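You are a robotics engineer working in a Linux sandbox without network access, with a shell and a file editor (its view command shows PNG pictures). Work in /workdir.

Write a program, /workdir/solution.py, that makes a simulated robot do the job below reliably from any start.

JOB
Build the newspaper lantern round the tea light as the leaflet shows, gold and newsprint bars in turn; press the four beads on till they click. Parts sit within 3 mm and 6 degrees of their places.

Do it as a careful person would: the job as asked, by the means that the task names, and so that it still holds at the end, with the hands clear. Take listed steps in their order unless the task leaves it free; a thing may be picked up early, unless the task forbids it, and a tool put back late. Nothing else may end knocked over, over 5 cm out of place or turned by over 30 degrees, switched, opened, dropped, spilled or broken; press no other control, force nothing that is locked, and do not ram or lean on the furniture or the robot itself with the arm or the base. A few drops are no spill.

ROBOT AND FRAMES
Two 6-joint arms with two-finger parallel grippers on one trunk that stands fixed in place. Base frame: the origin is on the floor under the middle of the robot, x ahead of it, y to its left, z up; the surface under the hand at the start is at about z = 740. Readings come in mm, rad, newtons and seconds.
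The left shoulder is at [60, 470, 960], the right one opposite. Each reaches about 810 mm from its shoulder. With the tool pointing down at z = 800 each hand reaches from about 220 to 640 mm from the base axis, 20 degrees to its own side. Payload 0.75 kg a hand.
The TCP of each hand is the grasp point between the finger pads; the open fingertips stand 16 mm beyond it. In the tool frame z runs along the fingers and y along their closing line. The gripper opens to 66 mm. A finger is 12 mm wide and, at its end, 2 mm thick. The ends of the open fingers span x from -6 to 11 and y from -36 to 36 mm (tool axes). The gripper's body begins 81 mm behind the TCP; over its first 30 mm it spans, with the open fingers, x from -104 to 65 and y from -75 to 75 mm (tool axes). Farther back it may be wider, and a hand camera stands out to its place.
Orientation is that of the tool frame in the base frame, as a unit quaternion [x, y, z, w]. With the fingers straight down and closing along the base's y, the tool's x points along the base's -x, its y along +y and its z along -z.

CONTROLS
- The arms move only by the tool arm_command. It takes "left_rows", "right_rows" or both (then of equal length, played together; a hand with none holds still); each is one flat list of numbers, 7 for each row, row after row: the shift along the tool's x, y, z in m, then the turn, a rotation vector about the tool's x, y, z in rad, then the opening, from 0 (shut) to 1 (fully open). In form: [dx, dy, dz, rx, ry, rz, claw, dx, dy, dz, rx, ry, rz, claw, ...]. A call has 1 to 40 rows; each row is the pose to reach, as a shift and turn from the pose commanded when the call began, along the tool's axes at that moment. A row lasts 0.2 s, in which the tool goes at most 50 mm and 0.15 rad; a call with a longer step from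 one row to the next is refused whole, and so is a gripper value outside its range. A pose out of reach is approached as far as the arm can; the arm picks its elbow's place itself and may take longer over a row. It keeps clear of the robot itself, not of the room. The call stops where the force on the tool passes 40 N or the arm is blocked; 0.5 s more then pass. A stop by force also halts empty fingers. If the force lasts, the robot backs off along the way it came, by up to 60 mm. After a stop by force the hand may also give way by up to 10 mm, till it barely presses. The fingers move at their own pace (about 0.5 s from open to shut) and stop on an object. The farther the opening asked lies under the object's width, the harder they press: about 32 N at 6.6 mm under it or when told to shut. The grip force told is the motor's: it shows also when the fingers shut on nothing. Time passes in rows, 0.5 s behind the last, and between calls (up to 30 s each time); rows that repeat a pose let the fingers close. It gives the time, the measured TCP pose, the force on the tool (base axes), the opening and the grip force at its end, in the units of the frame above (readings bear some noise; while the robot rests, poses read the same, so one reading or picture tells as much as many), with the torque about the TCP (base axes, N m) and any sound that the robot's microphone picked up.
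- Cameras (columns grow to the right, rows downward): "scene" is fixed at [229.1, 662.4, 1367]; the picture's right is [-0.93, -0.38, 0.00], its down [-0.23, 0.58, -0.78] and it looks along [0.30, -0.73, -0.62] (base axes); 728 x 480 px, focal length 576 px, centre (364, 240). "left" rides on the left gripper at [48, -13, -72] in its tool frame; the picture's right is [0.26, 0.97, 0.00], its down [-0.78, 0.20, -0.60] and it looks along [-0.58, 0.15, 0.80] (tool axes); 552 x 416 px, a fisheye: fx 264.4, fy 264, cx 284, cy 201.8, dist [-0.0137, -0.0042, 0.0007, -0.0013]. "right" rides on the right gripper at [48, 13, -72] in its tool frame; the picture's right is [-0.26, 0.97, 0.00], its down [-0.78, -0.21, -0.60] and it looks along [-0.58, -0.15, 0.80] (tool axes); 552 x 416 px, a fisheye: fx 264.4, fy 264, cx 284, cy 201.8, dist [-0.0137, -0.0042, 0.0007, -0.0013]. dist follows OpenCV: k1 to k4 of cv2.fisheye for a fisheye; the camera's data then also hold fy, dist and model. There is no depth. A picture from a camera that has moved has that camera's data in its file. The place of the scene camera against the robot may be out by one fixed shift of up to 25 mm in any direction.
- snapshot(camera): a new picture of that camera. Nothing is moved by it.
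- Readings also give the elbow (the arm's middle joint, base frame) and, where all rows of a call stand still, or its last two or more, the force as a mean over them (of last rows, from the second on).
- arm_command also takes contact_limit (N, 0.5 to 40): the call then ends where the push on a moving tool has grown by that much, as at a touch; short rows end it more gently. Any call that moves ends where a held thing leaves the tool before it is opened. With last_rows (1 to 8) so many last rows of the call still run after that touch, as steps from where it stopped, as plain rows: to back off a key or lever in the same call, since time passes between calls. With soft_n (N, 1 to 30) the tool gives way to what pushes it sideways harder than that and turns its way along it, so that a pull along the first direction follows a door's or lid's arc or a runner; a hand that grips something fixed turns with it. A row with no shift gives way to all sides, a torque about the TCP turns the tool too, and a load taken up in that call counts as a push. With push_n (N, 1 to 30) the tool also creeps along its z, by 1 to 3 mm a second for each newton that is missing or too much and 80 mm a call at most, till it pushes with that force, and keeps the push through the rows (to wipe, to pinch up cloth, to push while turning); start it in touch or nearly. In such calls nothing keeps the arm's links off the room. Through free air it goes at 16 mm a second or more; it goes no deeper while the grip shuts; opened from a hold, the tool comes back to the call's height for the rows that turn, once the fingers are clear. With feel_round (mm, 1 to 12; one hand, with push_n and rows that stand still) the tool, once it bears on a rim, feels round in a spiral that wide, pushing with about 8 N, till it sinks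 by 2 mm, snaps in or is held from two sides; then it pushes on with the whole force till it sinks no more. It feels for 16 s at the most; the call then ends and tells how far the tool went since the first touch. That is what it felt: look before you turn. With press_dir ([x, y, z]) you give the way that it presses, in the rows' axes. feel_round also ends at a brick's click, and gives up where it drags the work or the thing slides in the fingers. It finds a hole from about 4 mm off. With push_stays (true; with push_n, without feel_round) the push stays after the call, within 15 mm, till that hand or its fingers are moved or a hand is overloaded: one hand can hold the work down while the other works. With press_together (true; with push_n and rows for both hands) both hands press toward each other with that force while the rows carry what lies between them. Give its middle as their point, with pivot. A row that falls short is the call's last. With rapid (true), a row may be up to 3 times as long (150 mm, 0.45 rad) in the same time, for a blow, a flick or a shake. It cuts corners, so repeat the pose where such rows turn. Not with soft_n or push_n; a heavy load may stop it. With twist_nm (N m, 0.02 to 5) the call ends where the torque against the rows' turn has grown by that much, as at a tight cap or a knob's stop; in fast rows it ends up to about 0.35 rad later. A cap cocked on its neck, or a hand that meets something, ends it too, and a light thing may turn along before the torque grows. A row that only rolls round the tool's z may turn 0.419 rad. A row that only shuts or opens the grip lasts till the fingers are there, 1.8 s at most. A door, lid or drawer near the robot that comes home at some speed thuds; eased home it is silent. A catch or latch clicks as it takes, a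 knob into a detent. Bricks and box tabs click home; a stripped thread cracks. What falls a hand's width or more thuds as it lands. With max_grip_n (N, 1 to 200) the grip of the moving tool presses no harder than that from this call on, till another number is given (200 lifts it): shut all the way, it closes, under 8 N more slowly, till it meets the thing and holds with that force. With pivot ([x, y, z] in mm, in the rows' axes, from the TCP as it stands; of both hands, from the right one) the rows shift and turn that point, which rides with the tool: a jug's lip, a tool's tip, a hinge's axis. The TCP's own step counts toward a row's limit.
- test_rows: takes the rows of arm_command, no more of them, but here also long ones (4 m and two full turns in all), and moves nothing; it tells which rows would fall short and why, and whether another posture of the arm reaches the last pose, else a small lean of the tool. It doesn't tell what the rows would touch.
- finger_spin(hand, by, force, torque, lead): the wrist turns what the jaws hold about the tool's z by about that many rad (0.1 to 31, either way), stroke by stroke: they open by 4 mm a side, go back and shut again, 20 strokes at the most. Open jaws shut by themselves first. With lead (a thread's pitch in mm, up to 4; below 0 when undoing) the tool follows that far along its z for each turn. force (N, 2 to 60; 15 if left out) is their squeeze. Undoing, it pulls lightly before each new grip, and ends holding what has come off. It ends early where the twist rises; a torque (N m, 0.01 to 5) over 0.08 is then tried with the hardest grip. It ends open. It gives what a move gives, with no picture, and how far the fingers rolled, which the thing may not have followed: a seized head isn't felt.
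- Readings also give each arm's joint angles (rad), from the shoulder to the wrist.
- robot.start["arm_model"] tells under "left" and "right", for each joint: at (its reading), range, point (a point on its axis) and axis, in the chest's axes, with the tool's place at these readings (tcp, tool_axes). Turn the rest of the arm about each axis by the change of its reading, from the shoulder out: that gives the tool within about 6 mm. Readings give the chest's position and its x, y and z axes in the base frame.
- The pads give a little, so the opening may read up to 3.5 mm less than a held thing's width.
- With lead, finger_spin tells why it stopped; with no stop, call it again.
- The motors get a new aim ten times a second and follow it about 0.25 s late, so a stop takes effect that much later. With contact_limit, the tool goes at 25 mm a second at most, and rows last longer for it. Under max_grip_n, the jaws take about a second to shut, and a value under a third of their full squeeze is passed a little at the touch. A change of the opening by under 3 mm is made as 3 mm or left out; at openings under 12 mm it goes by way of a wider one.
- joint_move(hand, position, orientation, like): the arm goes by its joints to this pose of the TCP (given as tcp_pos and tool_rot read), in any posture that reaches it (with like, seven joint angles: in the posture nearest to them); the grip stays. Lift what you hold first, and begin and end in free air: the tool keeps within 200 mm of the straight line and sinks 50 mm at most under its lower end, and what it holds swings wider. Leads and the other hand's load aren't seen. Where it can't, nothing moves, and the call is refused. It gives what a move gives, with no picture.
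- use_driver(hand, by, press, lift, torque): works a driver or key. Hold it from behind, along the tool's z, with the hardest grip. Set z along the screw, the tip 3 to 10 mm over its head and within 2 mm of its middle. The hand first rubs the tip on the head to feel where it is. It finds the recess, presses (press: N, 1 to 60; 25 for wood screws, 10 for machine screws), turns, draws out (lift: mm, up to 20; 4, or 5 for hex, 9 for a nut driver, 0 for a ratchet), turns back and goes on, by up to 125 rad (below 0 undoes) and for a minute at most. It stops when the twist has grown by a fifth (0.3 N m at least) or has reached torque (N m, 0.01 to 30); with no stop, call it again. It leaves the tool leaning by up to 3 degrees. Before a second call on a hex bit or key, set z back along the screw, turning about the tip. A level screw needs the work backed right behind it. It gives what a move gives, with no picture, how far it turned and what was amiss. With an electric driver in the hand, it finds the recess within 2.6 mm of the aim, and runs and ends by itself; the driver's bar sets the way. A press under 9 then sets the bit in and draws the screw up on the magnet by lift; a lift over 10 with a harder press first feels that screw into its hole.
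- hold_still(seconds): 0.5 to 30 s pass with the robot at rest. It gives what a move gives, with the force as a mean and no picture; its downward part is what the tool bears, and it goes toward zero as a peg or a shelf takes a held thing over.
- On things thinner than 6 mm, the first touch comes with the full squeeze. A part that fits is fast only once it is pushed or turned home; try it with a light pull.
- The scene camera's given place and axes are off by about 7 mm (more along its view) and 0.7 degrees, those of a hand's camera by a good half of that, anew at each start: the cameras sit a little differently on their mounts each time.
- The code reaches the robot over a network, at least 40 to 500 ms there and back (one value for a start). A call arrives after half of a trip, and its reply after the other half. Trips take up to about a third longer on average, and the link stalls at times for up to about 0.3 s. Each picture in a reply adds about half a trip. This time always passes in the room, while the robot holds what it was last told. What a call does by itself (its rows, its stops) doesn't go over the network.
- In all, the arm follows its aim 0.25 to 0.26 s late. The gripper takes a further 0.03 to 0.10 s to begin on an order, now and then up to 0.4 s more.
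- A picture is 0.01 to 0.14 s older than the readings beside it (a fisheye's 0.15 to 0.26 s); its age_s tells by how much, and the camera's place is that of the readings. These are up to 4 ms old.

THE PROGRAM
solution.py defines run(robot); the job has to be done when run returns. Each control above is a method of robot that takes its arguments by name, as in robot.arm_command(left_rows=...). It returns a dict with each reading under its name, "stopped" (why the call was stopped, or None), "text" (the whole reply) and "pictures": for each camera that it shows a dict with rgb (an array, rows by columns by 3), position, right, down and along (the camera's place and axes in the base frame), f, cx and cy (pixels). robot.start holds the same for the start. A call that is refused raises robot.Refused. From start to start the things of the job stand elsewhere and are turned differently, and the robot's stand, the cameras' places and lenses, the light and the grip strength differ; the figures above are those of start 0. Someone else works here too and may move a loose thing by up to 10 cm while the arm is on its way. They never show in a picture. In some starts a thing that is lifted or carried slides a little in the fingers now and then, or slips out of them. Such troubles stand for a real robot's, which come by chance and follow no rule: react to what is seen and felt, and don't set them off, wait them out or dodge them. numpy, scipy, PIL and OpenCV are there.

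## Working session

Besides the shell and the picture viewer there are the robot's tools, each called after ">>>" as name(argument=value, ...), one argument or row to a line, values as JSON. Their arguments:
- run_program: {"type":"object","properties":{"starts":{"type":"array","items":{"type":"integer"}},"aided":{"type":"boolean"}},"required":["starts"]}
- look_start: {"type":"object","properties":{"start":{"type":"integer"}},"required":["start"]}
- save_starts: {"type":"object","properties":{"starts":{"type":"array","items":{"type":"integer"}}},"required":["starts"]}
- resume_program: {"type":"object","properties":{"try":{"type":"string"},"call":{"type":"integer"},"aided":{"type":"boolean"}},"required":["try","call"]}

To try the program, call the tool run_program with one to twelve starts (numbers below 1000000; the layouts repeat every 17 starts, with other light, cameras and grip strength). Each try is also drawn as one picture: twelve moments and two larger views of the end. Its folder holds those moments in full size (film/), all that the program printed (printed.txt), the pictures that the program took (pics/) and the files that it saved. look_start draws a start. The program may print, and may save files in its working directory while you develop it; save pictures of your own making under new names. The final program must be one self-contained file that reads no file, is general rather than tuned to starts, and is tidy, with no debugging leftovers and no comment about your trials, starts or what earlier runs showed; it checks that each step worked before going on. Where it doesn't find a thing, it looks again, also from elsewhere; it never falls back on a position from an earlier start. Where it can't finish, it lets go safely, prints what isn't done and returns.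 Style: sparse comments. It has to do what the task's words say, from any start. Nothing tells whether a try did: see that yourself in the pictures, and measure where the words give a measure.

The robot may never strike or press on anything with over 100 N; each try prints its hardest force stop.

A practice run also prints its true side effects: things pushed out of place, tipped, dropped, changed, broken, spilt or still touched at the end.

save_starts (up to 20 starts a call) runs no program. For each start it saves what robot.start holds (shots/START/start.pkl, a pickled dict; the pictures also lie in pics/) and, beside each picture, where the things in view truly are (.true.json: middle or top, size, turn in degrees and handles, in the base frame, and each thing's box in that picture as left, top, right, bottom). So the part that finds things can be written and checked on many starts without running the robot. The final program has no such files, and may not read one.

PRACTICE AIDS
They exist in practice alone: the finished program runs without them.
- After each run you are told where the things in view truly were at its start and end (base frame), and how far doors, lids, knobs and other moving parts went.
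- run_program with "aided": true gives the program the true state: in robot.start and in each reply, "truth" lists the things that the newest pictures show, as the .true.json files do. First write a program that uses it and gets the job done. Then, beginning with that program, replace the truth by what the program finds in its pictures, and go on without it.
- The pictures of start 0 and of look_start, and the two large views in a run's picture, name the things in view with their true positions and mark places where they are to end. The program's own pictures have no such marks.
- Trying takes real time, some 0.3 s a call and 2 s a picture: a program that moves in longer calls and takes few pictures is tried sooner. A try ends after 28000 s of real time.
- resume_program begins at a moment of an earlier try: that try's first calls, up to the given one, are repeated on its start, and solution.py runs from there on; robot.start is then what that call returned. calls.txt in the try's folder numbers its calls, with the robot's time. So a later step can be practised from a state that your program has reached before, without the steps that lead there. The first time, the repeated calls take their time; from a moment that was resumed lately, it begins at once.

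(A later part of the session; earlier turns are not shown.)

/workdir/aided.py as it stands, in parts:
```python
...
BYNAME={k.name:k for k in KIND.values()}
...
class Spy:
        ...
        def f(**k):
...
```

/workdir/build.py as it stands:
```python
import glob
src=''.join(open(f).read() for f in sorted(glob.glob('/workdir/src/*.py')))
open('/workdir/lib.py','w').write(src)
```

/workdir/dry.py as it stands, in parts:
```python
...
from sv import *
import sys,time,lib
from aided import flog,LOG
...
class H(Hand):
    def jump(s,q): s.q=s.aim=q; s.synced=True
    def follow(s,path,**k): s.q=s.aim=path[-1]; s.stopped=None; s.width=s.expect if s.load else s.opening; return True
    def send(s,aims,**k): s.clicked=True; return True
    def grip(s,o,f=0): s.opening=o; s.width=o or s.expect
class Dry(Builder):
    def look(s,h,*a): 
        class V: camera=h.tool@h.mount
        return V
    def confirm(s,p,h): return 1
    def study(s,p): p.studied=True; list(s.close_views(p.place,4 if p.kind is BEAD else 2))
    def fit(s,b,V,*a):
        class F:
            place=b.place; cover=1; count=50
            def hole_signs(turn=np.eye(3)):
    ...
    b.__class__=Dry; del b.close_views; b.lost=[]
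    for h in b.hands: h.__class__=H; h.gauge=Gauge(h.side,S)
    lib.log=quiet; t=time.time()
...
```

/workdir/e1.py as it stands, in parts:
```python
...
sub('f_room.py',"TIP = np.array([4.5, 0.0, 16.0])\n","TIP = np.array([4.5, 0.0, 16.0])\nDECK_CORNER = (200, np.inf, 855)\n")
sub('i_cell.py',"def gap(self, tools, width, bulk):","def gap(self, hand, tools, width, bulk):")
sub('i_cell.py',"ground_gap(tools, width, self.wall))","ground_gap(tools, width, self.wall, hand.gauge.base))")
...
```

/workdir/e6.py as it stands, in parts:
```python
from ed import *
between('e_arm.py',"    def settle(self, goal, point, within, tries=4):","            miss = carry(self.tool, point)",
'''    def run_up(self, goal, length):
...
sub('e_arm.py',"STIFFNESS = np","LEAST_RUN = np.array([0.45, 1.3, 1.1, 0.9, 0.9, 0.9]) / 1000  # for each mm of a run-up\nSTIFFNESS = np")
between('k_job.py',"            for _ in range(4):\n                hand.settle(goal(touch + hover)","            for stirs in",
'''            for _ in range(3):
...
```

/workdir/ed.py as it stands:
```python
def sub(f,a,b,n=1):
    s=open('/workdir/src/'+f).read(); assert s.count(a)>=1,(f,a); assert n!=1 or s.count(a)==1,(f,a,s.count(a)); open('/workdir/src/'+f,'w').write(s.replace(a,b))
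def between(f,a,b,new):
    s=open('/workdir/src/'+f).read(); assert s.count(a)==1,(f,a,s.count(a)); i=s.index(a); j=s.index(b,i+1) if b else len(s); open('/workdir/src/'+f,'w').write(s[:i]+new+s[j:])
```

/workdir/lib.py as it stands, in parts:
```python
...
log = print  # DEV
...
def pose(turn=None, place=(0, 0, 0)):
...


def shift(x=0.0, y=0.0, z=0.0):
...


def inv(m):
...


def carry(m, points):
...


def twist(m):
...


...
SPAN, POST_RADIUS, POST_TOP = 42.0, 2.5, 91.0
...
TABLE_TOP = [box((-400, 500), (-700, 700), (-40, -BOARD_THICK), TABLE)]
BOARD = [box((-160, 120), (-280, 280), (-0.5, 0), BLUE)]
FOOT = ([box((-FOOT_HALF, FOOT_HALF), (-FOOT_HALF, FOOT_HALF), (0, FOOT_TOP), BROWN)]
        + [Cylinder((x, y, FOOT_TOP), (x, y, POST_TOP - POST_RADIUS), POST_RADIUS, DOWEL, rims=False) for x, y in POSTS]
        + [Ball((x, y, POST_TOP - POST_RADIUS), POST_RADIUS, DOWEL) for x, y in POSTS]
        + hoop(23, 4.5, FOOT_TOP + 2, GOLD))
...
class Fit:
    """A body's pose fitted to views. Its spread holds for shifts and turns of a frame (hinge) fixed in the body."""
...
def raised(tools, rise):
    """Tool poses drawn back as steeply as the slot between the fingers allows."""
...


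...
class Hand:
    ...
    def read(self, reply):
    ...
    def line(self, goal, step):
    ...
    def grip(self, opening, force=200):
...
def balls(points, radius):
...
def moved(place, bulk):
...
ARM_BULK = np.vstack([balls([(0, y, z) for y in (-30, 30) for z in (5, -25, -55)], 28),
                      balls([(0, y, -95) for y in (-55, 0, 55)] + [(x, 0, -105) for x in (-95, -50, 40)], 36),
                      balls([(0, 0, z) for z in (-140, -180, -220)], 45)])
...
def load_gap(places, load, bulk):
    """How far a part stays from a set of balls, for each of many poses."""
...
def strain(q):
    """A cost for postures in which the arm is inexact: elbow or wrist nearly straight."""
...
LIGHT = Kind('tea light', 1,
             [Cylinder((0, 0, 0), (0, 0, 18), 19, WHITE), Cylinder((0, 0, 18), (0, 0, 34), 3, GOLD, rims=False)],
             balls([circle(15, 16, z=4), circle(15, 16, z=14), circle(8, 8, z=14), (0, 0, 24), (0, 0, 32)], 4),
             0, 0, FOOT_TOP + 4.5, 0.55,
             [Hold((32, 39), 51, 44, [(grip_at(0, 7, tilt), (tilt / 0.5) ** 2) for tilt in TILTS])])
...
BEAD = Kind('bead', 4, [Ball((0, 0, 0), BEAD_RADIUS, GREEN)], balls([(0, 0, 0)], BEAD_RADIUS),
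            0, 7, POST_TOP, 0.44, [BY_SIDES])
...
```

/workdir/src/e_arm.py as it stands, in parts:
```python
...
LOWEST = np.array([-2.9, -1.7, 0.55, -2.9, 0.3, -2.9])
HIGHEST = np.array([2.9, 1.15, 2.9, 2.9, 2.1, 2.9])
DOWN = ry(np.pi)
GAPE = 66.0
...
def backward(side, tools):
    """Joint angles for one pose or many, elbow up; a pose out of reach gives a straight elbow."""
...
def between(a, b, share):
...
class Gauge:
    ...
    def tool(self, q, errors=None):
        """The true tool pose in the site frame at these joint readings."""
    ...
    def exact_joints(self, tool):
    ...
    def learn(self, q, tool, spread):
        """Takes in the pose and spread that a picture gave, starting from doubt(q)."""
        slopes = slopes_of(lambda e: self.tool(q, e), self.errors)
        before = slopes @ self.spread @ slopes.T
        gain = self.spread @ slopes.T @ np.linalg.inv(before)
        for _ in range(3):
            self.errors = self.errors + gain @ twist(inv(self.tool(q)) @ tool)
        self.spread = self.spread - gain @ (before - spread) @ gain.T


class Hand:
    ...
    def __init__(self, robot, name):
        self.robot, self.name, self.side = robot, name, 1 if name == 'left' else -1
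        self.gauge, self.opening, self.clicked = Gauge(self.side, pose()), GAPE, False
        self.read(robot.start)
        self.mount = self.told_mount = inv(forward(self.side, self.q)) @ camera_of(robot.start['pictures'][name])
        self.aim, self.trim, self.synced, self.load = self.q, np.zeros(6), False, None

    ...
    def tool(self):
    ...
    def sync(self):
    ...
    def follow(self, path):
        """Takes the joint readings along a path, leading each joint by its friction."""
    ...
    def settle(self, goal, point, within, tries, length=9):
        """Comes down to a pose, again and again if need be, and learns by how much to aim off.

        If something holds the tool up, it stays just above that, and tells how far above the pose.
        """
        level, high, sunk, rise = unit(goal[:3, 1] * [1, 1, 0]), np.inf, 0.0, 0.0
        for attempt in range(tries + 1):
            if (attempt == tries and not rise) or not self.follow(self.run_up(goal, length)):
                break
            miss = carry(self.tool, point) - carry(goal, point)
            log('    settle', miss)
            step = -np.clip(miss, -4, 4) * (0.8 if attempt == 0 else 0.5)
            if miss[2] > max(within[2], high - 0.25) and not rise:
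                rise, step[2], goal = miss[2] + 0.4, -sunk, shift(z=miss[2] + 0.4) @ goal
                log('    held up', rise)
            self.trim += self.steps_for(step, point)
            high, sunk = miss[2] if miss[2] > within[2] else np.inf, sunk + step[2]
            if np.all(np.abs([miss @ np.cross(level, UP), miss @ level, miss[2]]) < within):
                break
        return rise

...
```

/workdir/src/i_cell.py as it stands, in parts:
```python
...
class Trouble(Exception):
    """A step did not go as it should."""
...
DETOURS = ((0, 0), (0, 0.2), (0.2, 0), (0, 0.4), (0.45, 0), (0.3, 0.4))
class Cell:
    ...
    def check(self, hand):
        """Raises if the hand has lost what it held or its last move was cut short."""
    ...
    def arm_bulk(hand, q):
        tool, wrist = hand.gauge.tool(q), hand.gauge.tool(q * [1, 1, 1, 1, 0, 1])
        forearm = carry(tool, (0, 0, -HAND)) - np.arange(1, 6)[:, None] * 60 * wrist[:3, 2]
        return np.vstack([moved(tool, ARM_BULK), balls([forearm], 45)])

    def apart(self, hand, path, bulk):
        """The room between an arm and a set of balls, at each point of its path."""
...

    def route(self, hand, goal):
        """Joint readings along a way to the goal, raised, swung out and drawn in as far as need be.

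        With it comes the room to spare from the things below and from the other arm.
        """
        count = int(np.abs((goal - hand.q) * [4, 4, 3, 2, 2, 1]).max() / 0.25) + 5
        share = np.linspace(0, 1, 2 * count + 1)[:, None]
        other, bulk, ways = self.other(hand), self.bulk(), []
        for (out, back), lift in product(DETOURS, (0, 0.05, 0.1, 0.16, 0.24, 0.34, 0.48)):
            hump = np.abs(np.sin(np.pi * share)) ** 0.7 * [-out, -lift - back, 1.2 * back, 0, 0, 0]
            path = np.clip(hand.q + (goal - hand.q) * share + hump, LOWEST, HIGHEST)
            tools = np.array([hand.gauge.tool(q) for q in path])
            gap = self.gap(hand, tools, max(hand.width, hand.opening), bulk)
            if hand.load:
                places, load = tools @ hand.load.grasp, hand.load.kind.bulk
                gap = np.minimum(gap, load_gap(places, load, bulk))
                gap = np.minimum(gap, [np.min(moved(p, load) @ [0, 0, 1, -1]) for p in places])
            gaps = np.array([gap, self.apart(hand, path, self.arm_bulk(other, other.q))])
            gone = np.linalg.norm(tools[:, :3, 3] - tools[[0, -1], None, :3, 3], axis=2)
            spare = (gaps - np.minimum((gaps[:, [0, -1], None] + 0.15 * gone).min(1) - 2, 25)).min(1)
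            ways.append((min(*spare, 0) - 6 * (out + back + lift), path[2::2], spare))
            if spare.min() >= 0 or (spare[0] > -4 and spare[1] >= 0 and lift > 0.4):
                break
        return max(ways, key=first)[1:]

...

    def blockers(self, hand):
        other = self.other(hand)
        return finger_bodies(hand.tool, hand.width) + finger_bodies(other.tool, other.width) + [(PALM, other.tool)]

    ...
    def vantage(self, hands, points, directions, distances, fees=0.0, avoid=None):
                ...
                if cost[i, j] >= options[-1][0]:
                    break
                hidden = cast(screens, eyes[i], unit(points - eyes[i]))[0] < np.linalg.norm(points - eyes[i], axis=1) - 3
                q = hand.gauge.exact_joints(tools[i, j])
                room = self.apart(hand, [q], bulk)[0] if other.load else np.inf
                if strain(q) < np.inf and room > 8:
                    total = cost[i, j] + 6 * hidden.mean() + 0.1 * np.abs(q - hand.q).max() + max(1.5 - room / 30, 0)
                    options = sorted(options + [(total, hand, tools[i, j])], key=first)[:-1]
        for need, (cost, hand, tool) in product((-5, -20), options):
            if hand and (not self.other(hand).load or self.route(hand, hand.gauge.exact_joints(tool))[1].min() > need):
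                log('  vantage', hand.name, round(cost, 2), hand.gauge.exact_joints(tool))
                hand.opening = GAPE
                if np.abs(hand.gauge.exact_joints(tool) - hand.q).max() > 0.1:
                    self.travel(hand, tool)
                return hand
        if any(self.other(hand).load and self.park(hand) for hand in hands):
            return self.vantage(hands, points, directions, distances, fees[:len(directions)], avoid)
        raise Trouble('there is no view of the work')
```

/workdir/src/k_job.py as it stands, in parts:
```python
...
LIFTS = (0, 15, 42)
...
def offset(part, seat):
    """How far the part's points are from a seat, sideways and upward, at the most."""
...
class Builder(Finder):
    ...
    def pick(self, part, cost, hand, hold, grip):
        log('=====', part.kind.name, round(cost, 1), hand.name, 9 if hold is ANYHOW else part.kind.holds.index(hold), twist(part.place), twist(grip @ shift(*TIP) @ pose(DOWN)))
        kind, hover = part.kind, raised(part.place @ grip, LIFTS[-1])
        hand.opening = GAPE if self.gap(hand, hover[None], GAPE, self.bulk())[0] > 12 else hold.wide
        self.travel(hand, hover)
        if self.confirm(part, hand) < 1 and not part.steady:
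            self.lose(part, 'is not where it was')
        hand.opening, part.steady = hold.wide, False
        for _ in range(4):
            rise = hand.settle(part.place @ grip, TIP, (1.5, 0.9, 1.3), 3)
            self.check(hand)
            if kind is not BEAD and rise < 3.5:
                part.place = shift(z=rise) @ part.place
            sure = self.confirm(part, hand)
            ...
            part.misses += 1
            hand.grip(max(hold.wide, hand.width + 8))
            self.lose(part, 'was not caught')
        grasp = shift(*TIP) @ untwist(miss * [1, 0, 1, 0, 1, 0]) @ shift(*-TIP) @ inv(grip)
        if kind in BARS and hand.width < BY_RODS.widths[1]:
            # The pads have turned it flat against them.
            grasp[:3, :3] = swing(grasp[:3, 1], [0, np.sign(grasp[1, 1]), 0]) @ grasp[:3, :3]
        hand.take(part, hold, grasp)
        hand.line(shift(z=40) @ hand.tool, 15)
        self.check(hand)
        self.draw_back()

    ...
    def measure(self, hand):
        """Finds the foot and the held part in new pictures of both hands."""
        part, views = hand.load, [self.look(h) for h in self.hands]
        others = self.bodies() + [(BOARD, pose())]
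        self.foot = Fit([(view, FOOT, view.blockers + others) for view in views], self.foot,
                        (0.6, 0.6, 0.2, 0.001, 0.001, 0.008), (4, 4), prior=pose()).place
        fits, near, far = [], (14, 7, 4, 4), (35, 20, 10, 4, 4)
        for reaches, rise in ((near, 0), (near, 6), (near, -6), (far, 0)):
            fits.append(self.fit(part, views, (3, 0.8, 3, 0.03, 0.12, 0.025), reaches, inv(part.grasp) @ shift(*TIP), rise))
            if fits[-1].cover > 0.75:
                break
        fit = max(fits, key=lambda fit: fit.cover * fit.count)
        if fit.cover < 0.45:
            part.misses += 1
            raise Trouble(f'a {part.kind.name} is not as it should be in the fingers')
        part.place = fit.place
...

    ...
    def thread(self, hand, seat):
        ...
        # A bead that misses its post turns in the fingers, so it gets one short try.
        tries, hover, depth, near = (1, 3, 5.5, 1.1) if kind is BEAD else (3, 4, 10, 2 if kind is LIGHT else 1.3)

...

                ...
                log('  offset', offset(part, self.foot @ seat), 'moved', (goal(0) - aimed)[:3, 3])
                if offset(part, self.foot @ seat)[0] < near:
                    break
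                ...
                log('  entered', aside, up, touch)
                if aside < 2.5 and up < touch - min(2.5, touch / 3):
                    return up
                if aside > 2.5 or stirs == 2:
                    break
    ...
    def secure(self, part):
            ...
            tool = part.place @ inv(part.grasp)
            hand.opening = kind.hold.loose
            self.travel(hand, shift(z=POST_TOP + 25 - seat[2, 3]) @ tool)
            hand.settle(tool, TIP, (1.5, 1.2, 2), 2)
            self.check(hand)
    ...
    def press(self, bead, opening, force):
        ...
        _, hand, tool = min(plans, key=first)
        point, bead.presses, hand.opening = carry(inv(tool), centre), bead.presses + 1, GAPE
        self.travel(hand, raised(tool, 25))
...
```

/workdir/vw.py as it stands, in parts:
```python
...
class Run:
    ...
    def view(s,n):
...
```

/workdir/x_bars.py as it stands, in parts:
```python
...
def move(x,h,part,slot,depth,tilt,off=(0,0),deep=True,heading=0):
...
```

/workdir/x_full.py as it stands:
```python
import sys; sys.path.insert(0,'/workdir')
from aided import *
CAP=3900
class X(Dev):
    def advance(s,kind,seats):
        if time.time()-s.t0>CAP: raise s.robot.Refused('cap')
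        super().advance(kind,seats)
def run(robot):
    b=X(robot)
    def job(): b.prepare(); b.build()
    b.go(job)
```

```bash
cd /workdir && python - <<'E'
from ed import *
sub('e_arm.py',"self.aim, self.trim, self.synced, self.load = self.q, np.zeros(6), False, None","self.aim, self.trim, self.tried, self.synced, self.load = self.q, np.zeros(6), 0, False, None")
sub('e_arm.py',"""            step = -np.clip(miss, -4, 4) * (0.8 if attempt == 0 else 0.5)
""","""            # Much of a small miss is chance, so the misses at one place are averaged.
            self.tried, gross = self.tried + 1, np.clip(miss, -4, 4)
            step = -gross / (self.tried + 1.7) - 0.5 * (gross - np.clip(gross, -1.6, 1.6))
            step[2] = -gross[2] * (0.5 if attempt else 0.7)
""")
between('i_cell.py','    def route(self, hand, goal):','    def blockers(self',
'''    def route(self, hand, goal, opening):
        """Joint readings along a way to the goal, raised, swung out and drawn in as far as need be.

        With it comes the room to spare from the things below and from the other arm.
        The fingers go to their new opening on the middle stretch.
        """
        count = int(np.abs((goal - hand.q) * [4, 4, 3, 2, 2, 1]).max() / 0.25) + 8
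        share = np.linspace(0, 1, 2 * count + 1)[:, None]
        other, bulk, ways = self.other(hand), self.bulk(), []
        for (out, back), lift in product(DETOURS, (0, 0.05, 0.1, 0.16, 0.24, 0.34, 0.48)):
            hump = np.abs(np.sin(np.pi * share)) ** 0.8 * [-out, -lift - back, 1.2 * back, 0, 0, 0]
            path = np.clip(hand.q + (goal - hand.q) * share ** 2 * (3 - 2 * share) + hump, LOWEST, HIGHEST)
            tools = np.array([hand.gauge.tool(q) for q in path])
            gap = self.gap(hand, tools, hand.width, bulk)
            if hand.load:
                places, load = tools @ hand.load.grasp, hand.load.kind.bulk
                gap = np.minimum(gap, load_gap(places, load, bulk))
                gap = np.minimum(gap, [np.min(moved(p, load) @ [0, 0, 1, -1]) for p in places])
            elif abs(opening - hand.width) > 1:
                gap[count + 7:] = np.inf
                gap[count - 3:] = np.minimum(gap[count - 3:], self.gap(hand, tools[count - 3:], opening, bulk))
            gaps = np.array([gap, self.apart(hand, path, self.arm_bulk(other, other.q))])
            gone = np.linalg.norm(tools[:, :3, 3] - tools[[0, -1], None, :3, 3], axis=2)
            need = np.max([np.minimum((gaps[:, [0, -1], None] + rate * gone).min(1) - 2, most)
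                           for rate, most in ((0.15, 25), (0.5, 8))], 0)
            spare = ((gaps - need) * np.where(gaps < 8, 4, 1)).min(1)
            ways.append((min(*spare, 0) - 6 * (out + back + lift), path[2::2], spare))
            if spare.min() >= 0 or (spare[0] > -4 and spare[1] >= 0 and lift > 0.4):
                break
        return max(ways, key=first)[1:]

    def travel(self, hand, tool, opening=GAPE):
        goal, other = hand.gauge.exact_joints(tool), self.other(hand)
        if strain(goal) == np.inf:
            raise Trouble('a pose is out of reach')
        hand.sync()
        if not other.load and self.apart(hand, [goal], self.arm_bulk(other, other.q))[0] < 20:
            self.park(other)
        path, spare = self.route(hand, goal, opening)
        if spare[1] < -5 or spare[0] < -12:
            self.park(hand if other.load or spare[1] >= -5 else other)
            path, spare = self.route(hand, goal, opening)
        if spare.min() < -2:  # DEV
            log('  tight route', spare)
        if spare.min() < -18:
            raise Trouble('there is no free way')
        if not hand.load and opening != hand.opening:
            path, start = path[len(path) // 2 - 1:], path[:len(path) // 2 - 1]
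            hand.follow(start)
            self.check(hand)
            hand.opening = opening
        hand.trim, hand.tried = np.zeros(6), 0
        hand.follow(path)
        self.check(hand)

    def park(self, hand):
        """Takes a hand out of the way, and tells whether it had to move."""
        home = backward(hand.side, pose(DOWN, (330, hand.side * 400, 1000)))
        if np.abs(hand.q - home).max() < 0.1:
            return False
        hand.sync()
        hand.follow(self.route(hand, home, hand.opening)[0])
        self.check(hand)
        return True

''')
sub('i_cell.py',"self.route(hand, hand.gauge.exact_joints(tool))[1]","self.route(hand, hand.gauge.exact_joints(tool), GAPE)[1]")
sub('i_cell.py',"product((-5, -20), options)","product((-5, -16), options)")
sub('i_cell.py',"""                hand.opening = GAPE
                if np.abs(hand.gauge.exact_joints(tool) - hand.q).max() > 0.1:""","""                if np.abs(hand.gauge.exact_joints(tool) - hand.q).max() > 0.1:""")
sub('k_job.py',"""        hand.opening = GAPE if self.gap(hand, hover[None], GAPE, self.bulk())[0] > 12 else hold.wide
        self.travel(hand, hover)
""","""        roomy = min(self.gap(hand, hover[None], width, self.bulk())[0] for width in (GAPE, 44)) > 12
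        self.travel(hand, hover, GAPE if roomy else hold.wide)
""")
sub('k_job.py',"""            hand.opening = kind.hold.loose
            self.travel(hand, shift(z=POST_TOP + 25 - seat[2, 3]) @ tool)
""","""            self.travel(hand, shift(z=POST_TOP + 25 - seat[2, 3]) @ tool, kind.hold.loose)
""")
sub('k_job.py',"point, bead.presses, hand.opening = carry(inv(tool), centre), bead.presses + 1, GAPE","point, bead.presses = carry(inv(tool), centre), bead.presses + 1")
sub('k_job.py',"""            for _ in range(3):
                hand.settle(goal(touch + hover), part.grasp[:3, 3], (0.6 * near, 0.6 * near, 1.5), 3, 16)""","""            for _ in range(3):
                hand.settle(goal(touch + hover), part.grasp[:3, 3], (near, near, 1.5), 3, 16)""")
sub('k_job.py',"(1, 3, 5.5, 1.1) if kind is BEAD else (3, 4, 10, 2 if kind is LIGHT else 1.3)","(1, 3, 5.5, 0.6) if kind is BEAD else (3, 4, 10, 1.2 if kind is LIGHT else 0.8)")
sub('k_job.py',"if offset(part, self.foot @ seat)[0] < near:","if offset(part, self.foot @ seat)[0] < 2.2:")
sub('k_job.py',"if aside < 2.5 and up < touch","if aside < 3 and up < touch")
sub('k_job.py',"if aside > 2.5 or stirs == 2:","if aside > 4 or stirs == 2:")
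E
python build.py; grep -n "opening" src/k_job.py src/j_find.py | cut -c1-170
```

```text
src/k_job.py:18:PRESSES = ((0, 14), (12, 14), (0, 18), (7, 16))  # opening and force, tried in turn
src/k_job.py:37:def under_tips(turn, opening):
src/k_job.py:39:    if opening:
src/k_job.py:40:        return TIP + np.sqrt(BEAD_RADIUS ** 2 - opening ** 2 / 4) * UP
src/k_job.py:148:        hand.opening, part.steady = hold.wide, False
src/k_job.py:275:    def release(self, hand, opening, rise):
src/k_job.py:276:        hand.grip(opening)
src/k_job.py:398:    def press(self, bead, opening, force):
src/k_job.py:404:            tools = np.array([pose(turn, centre) @ shift(*-under_tips(turn, opening)) for turn in turns])
src/k_job.py:411:        hand.opening, hand.clicked = opening, False
src/k_job.py:426:        log('  press', opening, force, hand.name, 'lean', tool[2, 1], hand.clicked, carry(hand.tool, point) - centre)
src/k_job.py:427:        bead.clicked, hand.opening = hand.clicked, opening and BEAD.hold.loose
src/j_find.py:15:        """Finds how the camera truly sits on the hand, from pictures of the fingers at two openings."""
```

```bash
cd /workdir && python - <<'E'
from ed import *
sub('k_job.py',"""        hand.opening, part.steady = hold.wide, False
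""","""        part.steady = False
        if roomy:
            hand.grip(hold.wide)
""")
s=open('dry.py').read()
s=s.replace("""    def follow(s,path,**k): s.q=""","""    def follow(s,path,**k):
        b=s.cell; Q=np.vstack([s.q,path]); u=np.linspace(0,len(Q)-1,3*len(Q)-2); Q=np.array([np.interp(u,np.arange(len(Q)),c) for c in Q.T]).T
        T=np.array([s.gauge.tool(q) for q in Q]); name=[f.name for f in traceback.extract_stack() if f.filename.endswith('lib.py')]
        if name[-1] in('travel','park') or 'draw_back' in name:
            bulk=b.bulk(); g=b.gap(s,T,s.width if s.load else s.opening,bulk)
            if not s.load and s.opening!=s.width:
                for w in np.linspace(s.width,s.opening,4)[:3]: g[:13]=np.minimum(g[:13],b.gap(s,T[:13],w,bulk))
            if s.load: g=np.minimum(g,load_gap(T@s.load.grasp,s.load.kind.bulk,bulk))
            a=b.apart(s,Q,b.arm_bulk(b.other(s),b.other(s).q))
            if g.min()<min(7,g[0]-1.5,g[-1]-1.5) or g.min()<1 or a.min()<3: print('  AUDIT',name[-3:],'gap %.1f ends %.1f %.1f arm %.1f'%(g.min(),g[0],g[-1],a.min()))
        s.go(path); return True
    def go(s,path): s.q=""").replace("import sys,time,lib","import sys,time,lib,traceback").replace("h.__class__=H;","h.__class__=H; h.cell=b;")
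open('dry.py','w').write(s)
E
python build.py; (timeout 560 python dry.py 11 0 1 2 > d1.txt 2>&1 &) ; timeout 560 python dry.py 3 4 5 6 > d2.txt 2>&1; sleep 5; cut -c1-150 d1.txt d2.txt
```

```text
#### layout 11 14 [(0, 0), (0, 0), (0, 0), (0, 131)] 19s
===== newsprint bar 10.7 right 2 [104.   -18.     8.5   -0.22  -0.15   1.16]
  release cost inf True
  set down 1.5 [ -95.   -125.      7.     -0.     -0.     -1.42]
  tight route [-2.39  7.03]
85s
#### layout 0 14 [(0, 0), (0, 0), (0, 0), (0, 0)] 18s
  tight route [ -2.1  282.92]
53s
#### layout 1 14 [(0, 0), (0, 0), (0, 109), (0, 0)] 20s
===== bead 13.7 right 9 [129.43 -22.63  -4.88   0.     0.     0.  ]
  AUDIT ['advance', 'inspect', 'travel'] gap -0.1 ends -0.1 23.9 arm 342.4
  set down 2.4 [-95.   100.     7.19  -0.09   0.17   1.59]
158s
#### layout 2 14 [(0, 0), (0, 0), (0, 0), (160, 155)] 20s
===== bead 14.7 right 0 [ 102.72 -299.08   -3.18   -2.79    0.15   -0.  ]
  release cost inf True
  set down 11.6 [ -95.   -100.      8.7    -1.8     0.49    1.9 ]
52s
#### layout 3 14 [(0, 0), (0, 0), (0, 0), (0, 0)] 20s
  set down 0.8 [   5.   -125.      6.7    -0.05   -0.03    1.05]
  tight route [-1.09 -4.62]
===== bead 10.5 right 9 [132.79 -59.08  -4.11   0.     0.     0.  ]
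  set down 2.4 [-95.   100.     7.32  -0.17   0.16   1.62]
183s
#### layout 4 14 [(0, 0), (0, 0), (0, 0), (0, 0)] 19s
===== newsprint bar 5.0 right 0 [-114.      5.2     7.     -0.      0.      1.53]
===== gold bar 9.6 right 2 [102.3  -26.     7.    -0.     0.     1.42]
  release cost inf True
  set down 4.5 [ -45.   -125.      7.     -0.      0.     -0.22]
45s
#### layout 5 14 [(0, 0), (0, 0), (0, 0), (0, 0)] 22s
===== bead 4.3 right 9 [90.77 20.92  8.05  0.    0.    0.  ]
  set down 2.8 [-95.     0.     7.22  -0.05   0.18  -1.14]
  tight route [ -4.7 216.8]
123s
#### layout 6 14 [(0, 0), (0, 0), (0, 0), (0, 0)] 18s
===== gold bar 9.6 left 1 [142.6  158.    -2.     1.21   1.2    1.2 ]
  release cost inf True
  set down 6.9 [-95.    75.    11.39   1.24  -2.39  -0.9 ]
===== newsprint bar 9.8 right 2 [96.8   2.3   7.   -0.    0.    1.83]
  release cost inf True
  set down 1.0 [ -20.   -125.      7.     -0.      0.     -0.22]
55s
```

```bash
cd /workdir && python - <<'E'
from ed import *
sub('k_job.py',"        hand.line(shift(z=40) @ hand.tool, 15)\n","        hand.line(raised(shift(z=5) @ hand.tool, LIFTS[-1] - 5), 15)\n")
s=open('dry.py').read()
s=s.replace("or 'draw_back' in name:","or 'draw_back' in name or (name[-2:]==['pick','line']):").replace("if g.min()<min(7,g[0]-1.5,g[-1]-1.5) or g.min()<1 or a.min()<3:","if g.min()<min(7,g[0]-1.5,g[-1]-1.5) or g[6:].min(initial=9)<1 or a.min()<3:").replace("g[-1],a.min()))","g[-1],a.min()),twist(T[np.argmin(g)]))")
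open('dry.py','w').write(s)
E
python build.py; (timeout 575 python dry.py 1 7 8 9 10 > d1.txt 2>&1 &) ; timeout 575 python dry.py 12 13 14 15 16 > d2.txt 2>&1; sleep 1; cut -c1-150 d1.txt d2.txt
```

```text
#### layout 1 14 [(0, 0), (0, 0), (0, 109), (0, 0)] 17s
===== bead 13.7 right 9 [129.43 -22.63  -4.88   0.     0.     0.  ]
  set down 2.4 [-95.   100.     7.19  -0.09   0.17   1.59]
156s
#### layout 7 14 [(0, 0), (0, 0), (0, 0), (0, 79)] 16s
  tight route [-1.7  -4.65]
56s
#### layout 8 14 [(0, 0), (0, 0), (0, 0), (148, 155)] 15s
===== newsprint bar 8.1 right 2 [  95.2  -289.7    -5.     -0.      0.      0.08]
  release cost inf True
  set down 2.1 [-120.    -25.      7.     -0.     -0.      1.57]
===== bead 19.8 right 9 [144.34 -33.06  -2.54   0.22   2.58   0.  ]
  release cost inf True
  set down 25.9 [ -20.   -125.      8.7     0.38    2.17   -0.78]
===== bead 17.9 right 0 [ -20.   -125.      8.7     0.38    2.17   -0.78]
  release cost inf True
  set down 5.7 [-95.    75.    12.49   0.     0.5   -0.  ]
#### layout 12 14 [(0, 0), (0, 0), (0, 0), (0, 0)] 19s
  set down 1.7 [ -95.   -175.      7.     -0.      0.     -1.05]
===== newsprint bar 11.4 left 1 [ 58.3  293.2   -2.     0.04   2.2    2.2 ]
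  release cost inf True
  set down 5.2 [-70.   175.    11.93   0.33   0.53   2.18]
68s
#### layout 13 14 [(0, 0), (0, 0), (0, 0), (0, 0)] 26s
===== gold bar 5.2 left 0 [-96. 106.   7.   0.   0.   0.]
===== newsprint bar 8.0 right 1 [  69.1  -304.3    -2.      1.57   -0.01   -0.01]
  release cost inf True
  set down 5.2 [ -70.   -150.     13.25    0.36    0.21    1.03]
60s
#### layout 14 14 [(0, 0), (0, 0), (0, 0), (0, 0)] 17s
60s
#### layout 15 14 [(0, 0), (0, 0), (0, 0), (0, 0)] 18s
38s
#### layout 16 14 [(0, 0), (0, 0), (0, 0), (0, 0)] 17s
===== newsprint bar 6.0 left 0 [-101.2   288.8     3.02    0.24    0.17    0.13]
===== gold bar 8.3 left 2 [ 49.2  290.8    1.65  -0.01   0.12   0.08]
  release cost inf True
  set down 5.2 [-45.   150.     7.    -0.    -0.     0.52]
===== gold bar 5.5 left 0 [-45.   150.     7.    -0.     0.     0.52]
79s
```

```bash
cd /workdir && (timeout 575 python dry.py 9 10 8 > d1.txt 2>&1 &) ; cat > t56.py <<'E'
from vw import *
import sys
for run in sys.argv[1:]:
    R=Run(run); out=[]
    for a,b in list(zip(R.book,R.book[1:])):
        if a['h']=='left' and b['h']=='right' and b['n']==a['n']+1 and any(p[2] for p in b['parts']) and (not out or b['n']-out[-1][0]>8):
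            others=[(BYNAME[k].shape,p) for k,p,h in b['parts']]+[(TABLE_TOP,pose()),(BOARD,pose())]
            f=Fit([(v,FOOT,v.blockers+others) for v in (R.view(a['n']),R.view(b['n']))],b['foot'],(0.6,0.6,0.2,0.001,0.001,0.008),(4,4),prior=pose())
            out.append((b['n'],round(f.cover,2),f.count))
    print(run,out)
E
python t56.py 032_start79 032_start71 031_start53; cat d1.txt
```

```text
032_start79 [(42, 0.87, 332), (70, 0.89, 189), (80, 0.89, 190), (99, 0.87, 221), (109, 0.85, 203), (128, 0.9, 191), (160, 0.02, 6), (211, 0.03, 4), (222, 0.01, 2), (260, 0.02, 4), (304, 0.03, 5), (314, 0.02, 2), (324, 0.04, 9), (347, 0.03, 6)]
032_start71 [(66, 0.88, 373), (76, 0.85, 346), (93, 0.94, 247), (103, 0.93, 233), (129, 0.89, 249), (138, 0.9, 236), (168, 0.93, 264), (195, 0.94, 201), (205, 0.93, 193), (236, 0.91, 164), (249, 0.88, 138), (271, 0.9, 117), (281, 0.86, 103), (309, 0.89, 159), (319, 0.87, 158), (339, 0.91, 101), (368, 0.8, 54), (378, 0.79, 37), (415, 0.9, 91), (425, 0.9, 87), (477, 0.84, 58), (527, 0.82, 96), (538, 0.84, 98), (581, 0.72, 56), (591, 0.7, 54), (674, 0.52, 5)]
031_start53 [(43, 0.8, 287), (111, 0.88, 182), (134, 0.82, 242), (144, 0.87, 249), (156, 0.88, 232), (167, 0.89, 242), (188, 0.92, 203), (201, 0.91, 194), (224, 0.94, 208), (246, 0.87, 145), (269, 0.72, 106), (282, 0.76, 116), (300, 0.89, 131), (310, 0.85, 95), (333, 0.91, 124), (342, 0.89, 112), (370, 0.79, 64), (380, 0.79, 57), (417, 0.74, 57), (468, 0.81, 32), (545, 0.59, 47), (556, 0.59, 47), (621, 0.67, 12), (631, 0.72, 12), (712, 0.84, 67)]
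126s
#### layout 9 14 [(0, 0), (0, 0), (0, 0), (0, 0)] 19s
  tight route [-1.71 -4.85]
```

```bash
cd /workdir && python - <<'E'
from ed import *
sub('k_job.py',"""        self.foot = Fit([(view, FOOT, view.blockers + others) for view in views], self.foot,
                        (0.6, 0.6, 0.2, 0.001, 0.001, 0.008), (4, 4), prior=pose()).place
        fits, near, far""","""        foot = Fit([(view, FOOT, view.blockers + others) for view in views], self.foot,
                   (0.6, 0.6, 0.2, 0.001, 0.001, 0.008), (4, 4), prior=pose())
        if foot.cover < 0.25 and sum(len(edges.points) for edges in foot.edges) > 40:
            raise Trouble('the foot does not stand between its pegs')
        self.foot = foot.place
        fits, near, far""")
sub('i_cell.py',"""        return np.vstack([moved(tool, ARM_BULK), balls([forearm], 45)])""","""        load = [moved(tool @ hand.load.grasp, hand.load.kind.bulk[::8] + (0, 0, 0, 6))] if hand.load else []
        return np.vstack([moved(tool, ARM_BULK), balls([forearm], 45)] + load)""")
E
python build.py; timeout 400 python dry.py 0 11 > d2.txt 2>&1; cut -c1-150 d2.txt;  tr -d '\0' < d1.txt | cut -c1-150
```

```text
#### layout 0 14 [(0, 0), (0, 0), (0, 0), (0, 0)] 28s
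69s
#### layout 11 14 [(0, 0), (0, 0), (0, 0), (0, 131)] 23s
===== newsprint bar 10.7 right 2 [104.   -18.     8.5   -0.22  -0.15   1.16]
  release cost inf True
  set down 1.5 [ -95.   -125.      7.     -0.     -0.     -1.42]
  tight route [-2.39  7.03]
67s
#### layout 9 14 [(0, 0), (0, 0), (0, 0), (0, 0)] 25s
  tight route [-1.71 -4.85]
===== newsprint bar 8.1 right 1 [-106.3  -301.5    -2.      1.57    0.03    0.03]
  release cost inf True
  set down 4.3 [ -70.   -200.     13.84    0.1    -0.39   -2.43]
92s
#### layout 10 14 [(0, 0), (0, 0), (0, 0), (0, 0)] 24s
  tight route [16.29 -3.15]
===== newsprint bar 5.5 left 0 [-80.   288.8    2.28  -0.22   0.02   2.95]
  tight route [ -2.71 393.45]
  tight route [ -2.16 408.75]
126s
#### layout 9 14 [(0, 0), (0, 0), (0, 0), (0, 0)] 19s
  tight route [-1.71 -4.85]
===== newsprint bar 8.1 right 1 [-106.3  -301.5    -2.      1.57    0.03    0.03]
  release cost inf True
  set down 4.3 [ -70.   -200.     13.84    0.1    -0.39   -2.43]
94s
#### layout 10 14 [(0, 0), (0, 0), (0, 0), (0, 0)] 30s
  tight route [16.29 -3.15]
```

```bash
cd /workdir && pkill -f dry.py; cp x_full.py solution.py
```

```text
(no output)
```

>>> run_program(
  starts=[79,76,72,73],
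  aided=true,
)

```text
start 79: the program ran to its end; ended at 2046 s after 726 calls; force stops 0; side effects: none; picture: runs/034_start79/film.png
truly, at the start (base frame, mm): battery tea light middle [334.0, -115.0, 770.0], turned -108.0 degrees; gold bar middle [330.0, -4.0, 759.0], turned 26.0 degrees; gold bar middle [579.0, -355.0, 756.0], turned 101.0 degrees; newsprint bar middle [363.0, 95.0, 759.0], turned 0.0 degrees; newsprint bar middle [363.0, -215.0, 759.0], turned 0.0 degrees; gold bar middle [363.0, 145.0, 759.0], turned 0.0 degrees; gold bar middle [513.0, -161.0, 759.0], turned -173.0 degrees; newsprint bar middle [562.0, -77.0, 759.0], turned -113.0 degrees; newsprint bar middle [330.0, -334.0, 758.0], turned 76.0 degrees; bangle crown middle [540.0, 92.0, 756.0], turned 174.0 degrees; top bead middle [615.0, -240.0, 748.0], turned 168.0 degrees; top bead middle [418.0, -320.0, 760.0], turned 130.0 degrees; top bead middle [286.0, -129.0, 748.0], turned -110.0 degrees; top bead middle [409.0, -153.0, 760.0], turned 86.0 degrees; lantern foot middle [458.0, -60.0, 797.0], turned -90.0 degrees; blue work board middle [438.0, -60.0, 751.0], turned -90.0 degrees
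truly, at the end (base frame, mm): battery tea light middle [441.0, -52.0, 795.0], turned -47.0 degrees; gold bar middle [399.0, -58.0, 788.0], turned 98.0 degrees; gold bar middle [484.0, -47.0, 808.0], turned 98.0 degrees; newsprint bar middle [438.0, -11.0, 827.0], turned -172.0 degrees; newsprint bar middle [447.0, -94.0, 796.0], turned 8.0 degrees; gold bar middle [401.0, -59.0, 815.0], turned 98.0 degrees; gold bar middle [482.0, -47.0, 780.0], turned -82.0 degrees; newsprint bar middle [436.0, -11.0, 799.0], turned -172.0 degrees; newsprint bar middle [449.0, -94.0, 824.0], turned -172.0 degrees; bangle crown middle [444.0, -53.0, 837.0], turned -172.0 degrees; top bead middle [395.0, -209.0, 760.0], turned -30.0 degrees; top bead middle [410.0, -101.0, 852.0], turned 157.0 degrees; top bead middle [327.0, -245.0, 760.0], turned 6.0 degrees; top bead middle [510.0, -185.0, 760.0], turned 29.0 degrees; lantern foot middle [442.0, -53.0, 804.0], turned -82.0 degrees; blue work board middle [438.0, -60.0, 751.0], turned -90.0 degrees
GAVE UP the foot does not stand between its pegs sim 2046 real 3674 ['gold bar is not where it was @206', 'bead was set down @424', 'bead was set down @463', 'bead slipped from the fingers @643', 'bead was set down @724']

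start 76: the program ran to its end; ended at 1515 s after 576 calls; force stops 0; side effects: none; picture: runs/034_start76/film.png
truly, at the start (base frame, mm): battery tea light middle [568.0, -209.0, 770.0], turned -47.0 degrees; gold bar middle [363.0, 95.0, 759.0], turned 0.0 degrees; gold bar middle [363.0, -215.0, 759.0], turned 0.0 degrees; newsprint bar middle [381.0, 156.0, 759.0], turned -173.0 degrees; newsprint bar middle [363.0, -165.0, 759.0], turned 0.0 degrees; gold bar middle [384.0, 202.0, 759.0], turned -4.0 degrees; gold bar middle [365.0, -105.0, 759.0], turned 167.0 degrees; newsprint bar middle [333.0, -9.0, 759.0], turned -46.0 degrees; newsprint bar middle [554.0, -298.0, 747.0], turned -176.0 degrees; bangle crown middle [529.0, 163.0, 756.0], turned 86.0 degrees; top bead middle [471.0, -275.0, 760.0], turned -148.0 degrees; top bead middle [431.0, -255.0, 760.0], turned -67.0 degrees; top bead middle [372.0, -260.0, 760.0], turned -163.0 degrees; top bead middle [602.0, -43.0, 748.0], turned -30.0 degrees; lantern foot middle [458.0, -10.0, 797.0], turned -90.0 degrees; blue work board middle [438.0, -10.0, 751.0], turned -90.0 degrees
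truly, at the end (base frame, mm): battery tea light middle [459.0, -9.0, 788.0], turned -32.0 degrees; gold bar middle [417.0, -10.0, 777.0], turned 90.0 degrees; gold bar middle [501.0, -10.0, 777.0], turned -90.0 degrees; newsprint bar middle [459.0, 32.0, 791.0], turned 0.0 degrees; newsprint bar middle [459.0, -52.0, 791.0], turned -180.0 degrees; gold bar middle [417.0, -10.0, 805.0], turned 90.0 degrees; gold bar middle [501.0, -9.0, 805.0], turned -90.0 degrees; newsprint bar middle [459.0, -52.0, 819.0], turned 0.0 degrees; newsprint bar middle [458.0, 32.0, 819.0], turned 0.0 degrees; bangle crown middle [458.0, -9.0, 830.0], turned 90.0 degrees; top bead middle [416.0, 32.0, 843.0], turned -103.0 degrees; top bead middle [417.0, -52.0, 843.0], turned -54.0 degrees; top bead middle [501.0, -52.0, 843.0], turned -148.0 degrees; top bead middle [500.0, 32.0, 843.0], turned -18.0 degrees
END ok sim 1515 real 2779 ['newsprint bar was set down @250', 'bead was set down @493', 'bead was set down @517']

start 72: the program ran to its end; ended at 1500 s after 669 calls; force stops 0; side effects: none; picture: runs/034_start72/film.png
truly, at the start (base frame, mm): battery tea light middle [499.0, -173.0, 770.0], turned -10.0 degrees; gold bar middle [611.0, -37.0, 759.0], turned 81.0 degrees; gold bar middle [413.0, -215.0, 759.0], turned 0.0 degrees; newsprint bar middle [385.0, 95.0, 759.0], turned 159.0 degrees; newsprint bar middle [394.0, -4.0, 759.0], turned -92.0 degrees; gold bar middle [413.0, 195.0, 759.0], turned 0.0 degrees; gold bar middle [390.0, -166.0, 759.0], turned 178.0 degrees; newsprint bar middle [395.0, 273.0, 757.0], turned 13.0 degrees; newsprint bar middle [518.0, -287.0, 758.0], turned -72.0 degrees; bangle crown middle [558.0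, 165.0, 756.0], turned -82.0 degrees; top bead middle [623.0, -284.0, 760.0], turned -38.0 degrees; top bead middle [571.0, -148.0, 760.0], turned 36.0 degrees; top bead middle [351.0, -48.0, 760.0], turned 136.0 degrees; top bead middle [626.0, -125.0, 760.0], turned 145.0 degrees; lantern foot middle [508.0, -10.0, 797.0], turned -90.0 degrees; blue work board middle [488.0, -10.0, 751.0], turned -90.0 degrees
truly, at the end (base frame, mm): battery tea light middle [509.0, -11.0, 788.0], turned -70.0 degrees; gold bar middle [550.0, -10.0, 777.0], turned 91.0 degrees; gold bar middle [467.0, -11.0, 805.0], turned -90.0 degrees; newsprint bar middle [507.0, 32.0, 819.0], turned -180.0 degrees; newsprint bar middle [509.0, -53.0, 791.0], turned -180.0 degrees; gold bar middle [467.0, -11.0, 777.0], turned 90.0 degrees; gold bar middle [551.0, -10.0, 805.0], turned -90.0 degrees; newsprint bar middle [509.0, 32.0, 791.0], turned -180.0 degrees; newsprint bar middle [508.0, -52.0, 819.0], turned -180.0 degrees; bangle crown middle [508.0, -10.0, 830.0], turned -90.0 degrees; top bead middle [467.0, -52.0, 843.0], turned 38.0 degrees; top bead middle [466.0, 32.0, 843.0], turned 103.0 degrees; top bead middle [550.0, 32.0, 843.0], turned -34.0 degrees; top bead middle [551.0, -52.0, 843.0], turned 78.0 degrees
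END ok sim 1500 real 2744 ['gold bar was set down @89', 'gold bar was set down @106', 'gold bar was set down @123', 'gold bar was set down @178', 'gold bar was not caught @196', 'bead was set down @566']

start 73: the program ran to its end; ended at 1289 s after 587 calls; force stops 0; side effects: none; picture: runs/034_start73/film.png
truly, at the start (base frame, mm): battery tea light middle [490.0, -186.0, 770.0], turned -169.0 degrees; gold bar middle [324.0, 36.0, 759.0], turned -147.0 degrees; gold bar middle [363.0, -265.0, 759.0], turned 0.0 degrees; newsprint bar middle [363.0, 95.0, 759.0], turned 0.0 degrees; newsprint bar middle [363.0, -215.0, 759.0], turned 0.0 degrees; gold bar middle [363.0, 145.0, 759.0], turned 0.0 degrees; gold bar middle [363.0, -165.0, 759.0], turned 0.0 degrees; newsprint bar middle [335.0, 228.0, 757.0], turned -105.0 degrees; newsprint bar middle [377.0, -339.0, 759.0], turned 14.0 degrees; bangle crown middle [529.0, 172.0, 756.0], turned -166.0 degrees; top bead middle [434.0, 26.0, 760.0], turned 130.0 degrees; top bead middle [329.0, -130.0, 760.0], turned 117.0 degrees; top bead middle [569.0, -169.0, 760.0], turned 119.0 degrees; top bead middle [549.0, -39.0, 760.0], turned -116.0 degrees; lantern foot middle [458.0, -60.0, 797.0], turned -90.0 degrees; blue work board middle [438.0, -60.0, 751.0], turned -90.0 degrees
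truly, at the end (base frame, mm): battery tea light middle [458.0, -60.0, 788.0], turned -155.0 degrees; gold bar middle [500.0, -60.0, 805.0], turned -90.0 degrees; gold bar middle [500.0, -61.0, 777.0], turned -90.0 degrees; newsprint bar middle [457.0, -18.0, 819.0], turned 0.0 degrees; newsprint bar middle [458.0, -102.0, 791.0], turned 0.0 degrees; gold bar middle [416.0, -60.0, 805.0], turned 90.0 degrees; gold bar middle [416.0, -60.0, 777.0], turned 90.0 degrees; newsprint bar middle [458.0, -18.0, 791.0], turned 0.0 degrees; newsprint bar middle [458.0, -102.0, 819.0], turned 180.0 degrees; bangle crown middle [458.0, -60.0, 830.0], turned 90.0 degrees; top bead middle [416.0, -18.0, 843.0], turned 141.0 degrees; top bead middle [416.0, -102.0, 843.0], turned 133.0 degrees; top bead middle [500.0, -18.0, 843.0], turned 100.0 degrees; top bead middle [500.0, -102.0, 843.0], turned 128.0 degrees; lantern foot middle [458.0, -60.0, 797.0], turned -90.0 degrees; blue work board middle [438.0, -60.0, 751.0], turned -90.0 degrees
END ok sim 1289 real 2272 ['bead was set down @47']
```

```bash
cd /workdir; ./sm.sh 034_start79 | cut -c1-230; python - <<'E'
from vw import *
R=Run('034_start79'); last=None
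for b in R.book:
    f=[(tuple(t['centre']),t['yaw'],t['tilt']) for t in b['truth'] if t['name']=='lantern foot']
    if f and f!=last: print(b['n'],b['h'],f); last=f
E
```

```text
#### 034_start79

24 tea c0.3 r: H1.83 w36.0 rc0.5 o o e(0.79,-4.5) p(0.59,-0.39)
61 gold c0.1 r: w4.8 rc0.0 o o e(0.62,-9.1) p(0.86,0.96)
96 gold c1.5 r: w4.8 rc0.8 o e(0.65,-9.7) p(0.84,0.94)
120 newsprint c0.1 r: w4.8 rc0.0 o e(1.47,-9.1) p(0.69,1.1)
145 newsprint c5.4 r: w5.0 rc1.2 o e(0.49,-9.1) p(0.87,2.12)
175 gold c0.6 r: w4.8 rc0.1 o e(1.15,-10.0) p(0.94,1.36)
204 gold c1.6 l: {gold bar is not where it was}
211 gold c1.6 l: w4.8 rc0.8 o e(0.62,-9.7) p(1.14,0.87)
235 newsprint c0.7 r: w4.8 rc0.2 o e(0.77,-9.0) p(0.83,1.79)
267 newsprint c1.5 l: w4.8 rc0.7 o e(0.39,-9.2) p(0.47,1.04)
292 crown c3.6 l: w3.0 rc1.2 o e(0.5,-10.8) p(1.88,2.83)
322 bead c0.5 r: w16.0 rc0.3 o e(0.93,-5.5) p(0.86,2.82) P0:T
374 bead c0.5 r: w16.2 rc0.6 o e(2.8,0.2) e(3.13,-4.4) e(3.2,-4.7) {bead does not go into its place} rc2.4 {bead was set down}
429 bead c0.6 r: w16.0 rcinf {bead was set down}
469 bead c0.7 r: w16.0 rc0.1 {TROUBLE the foot does not stand between its pegs} rc0.1 {TROUBLE the foot does not stand between its pegs} rc0.4 {TROUBLE the foot does not stand between its pegs} rc0.2 {TROUBLE the foot does not sta
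649 bead c0.9 r: w16.0 rc1.0 {TROUBLE the foot does not stand between its pegs} rc0.1 {TROUBLE the foot does not stand between its pegs} rc0.1 [ tight route [37.1 -4.9]] {TROUBLE the foot does not stand between its pegs} rc0.1 {TR
0 left [((458.0, -60.0, 797.0), -90.0, 0)]
60 left [((459.0, -61.0, 797.0), -90.0, 0)]
119 left [((458.0, -61.0, 797.0), -90.0, 0)]
144 left [((459.0, -60.0, 797.0), -90.0, 0)]
198 left [((458.0, -61.0, 797.0), -90.0, 0)]
291 left [((458.0, -60.0, 797.0), -90.0, 0)]
410 left [((458.0, -61.0, 798.0), -90.0, 0)]
411 right [((458.0, -60.0, 798.0), -90.0, 0)]
413 left [((458.0, -60.0, 797.0), -89.0, 0)]
416 right [((459.0, -63.0, 801.0), -90.0, 3)]
419 left [((442.0, -53.0, 804.0), -82.0, 5)]
```

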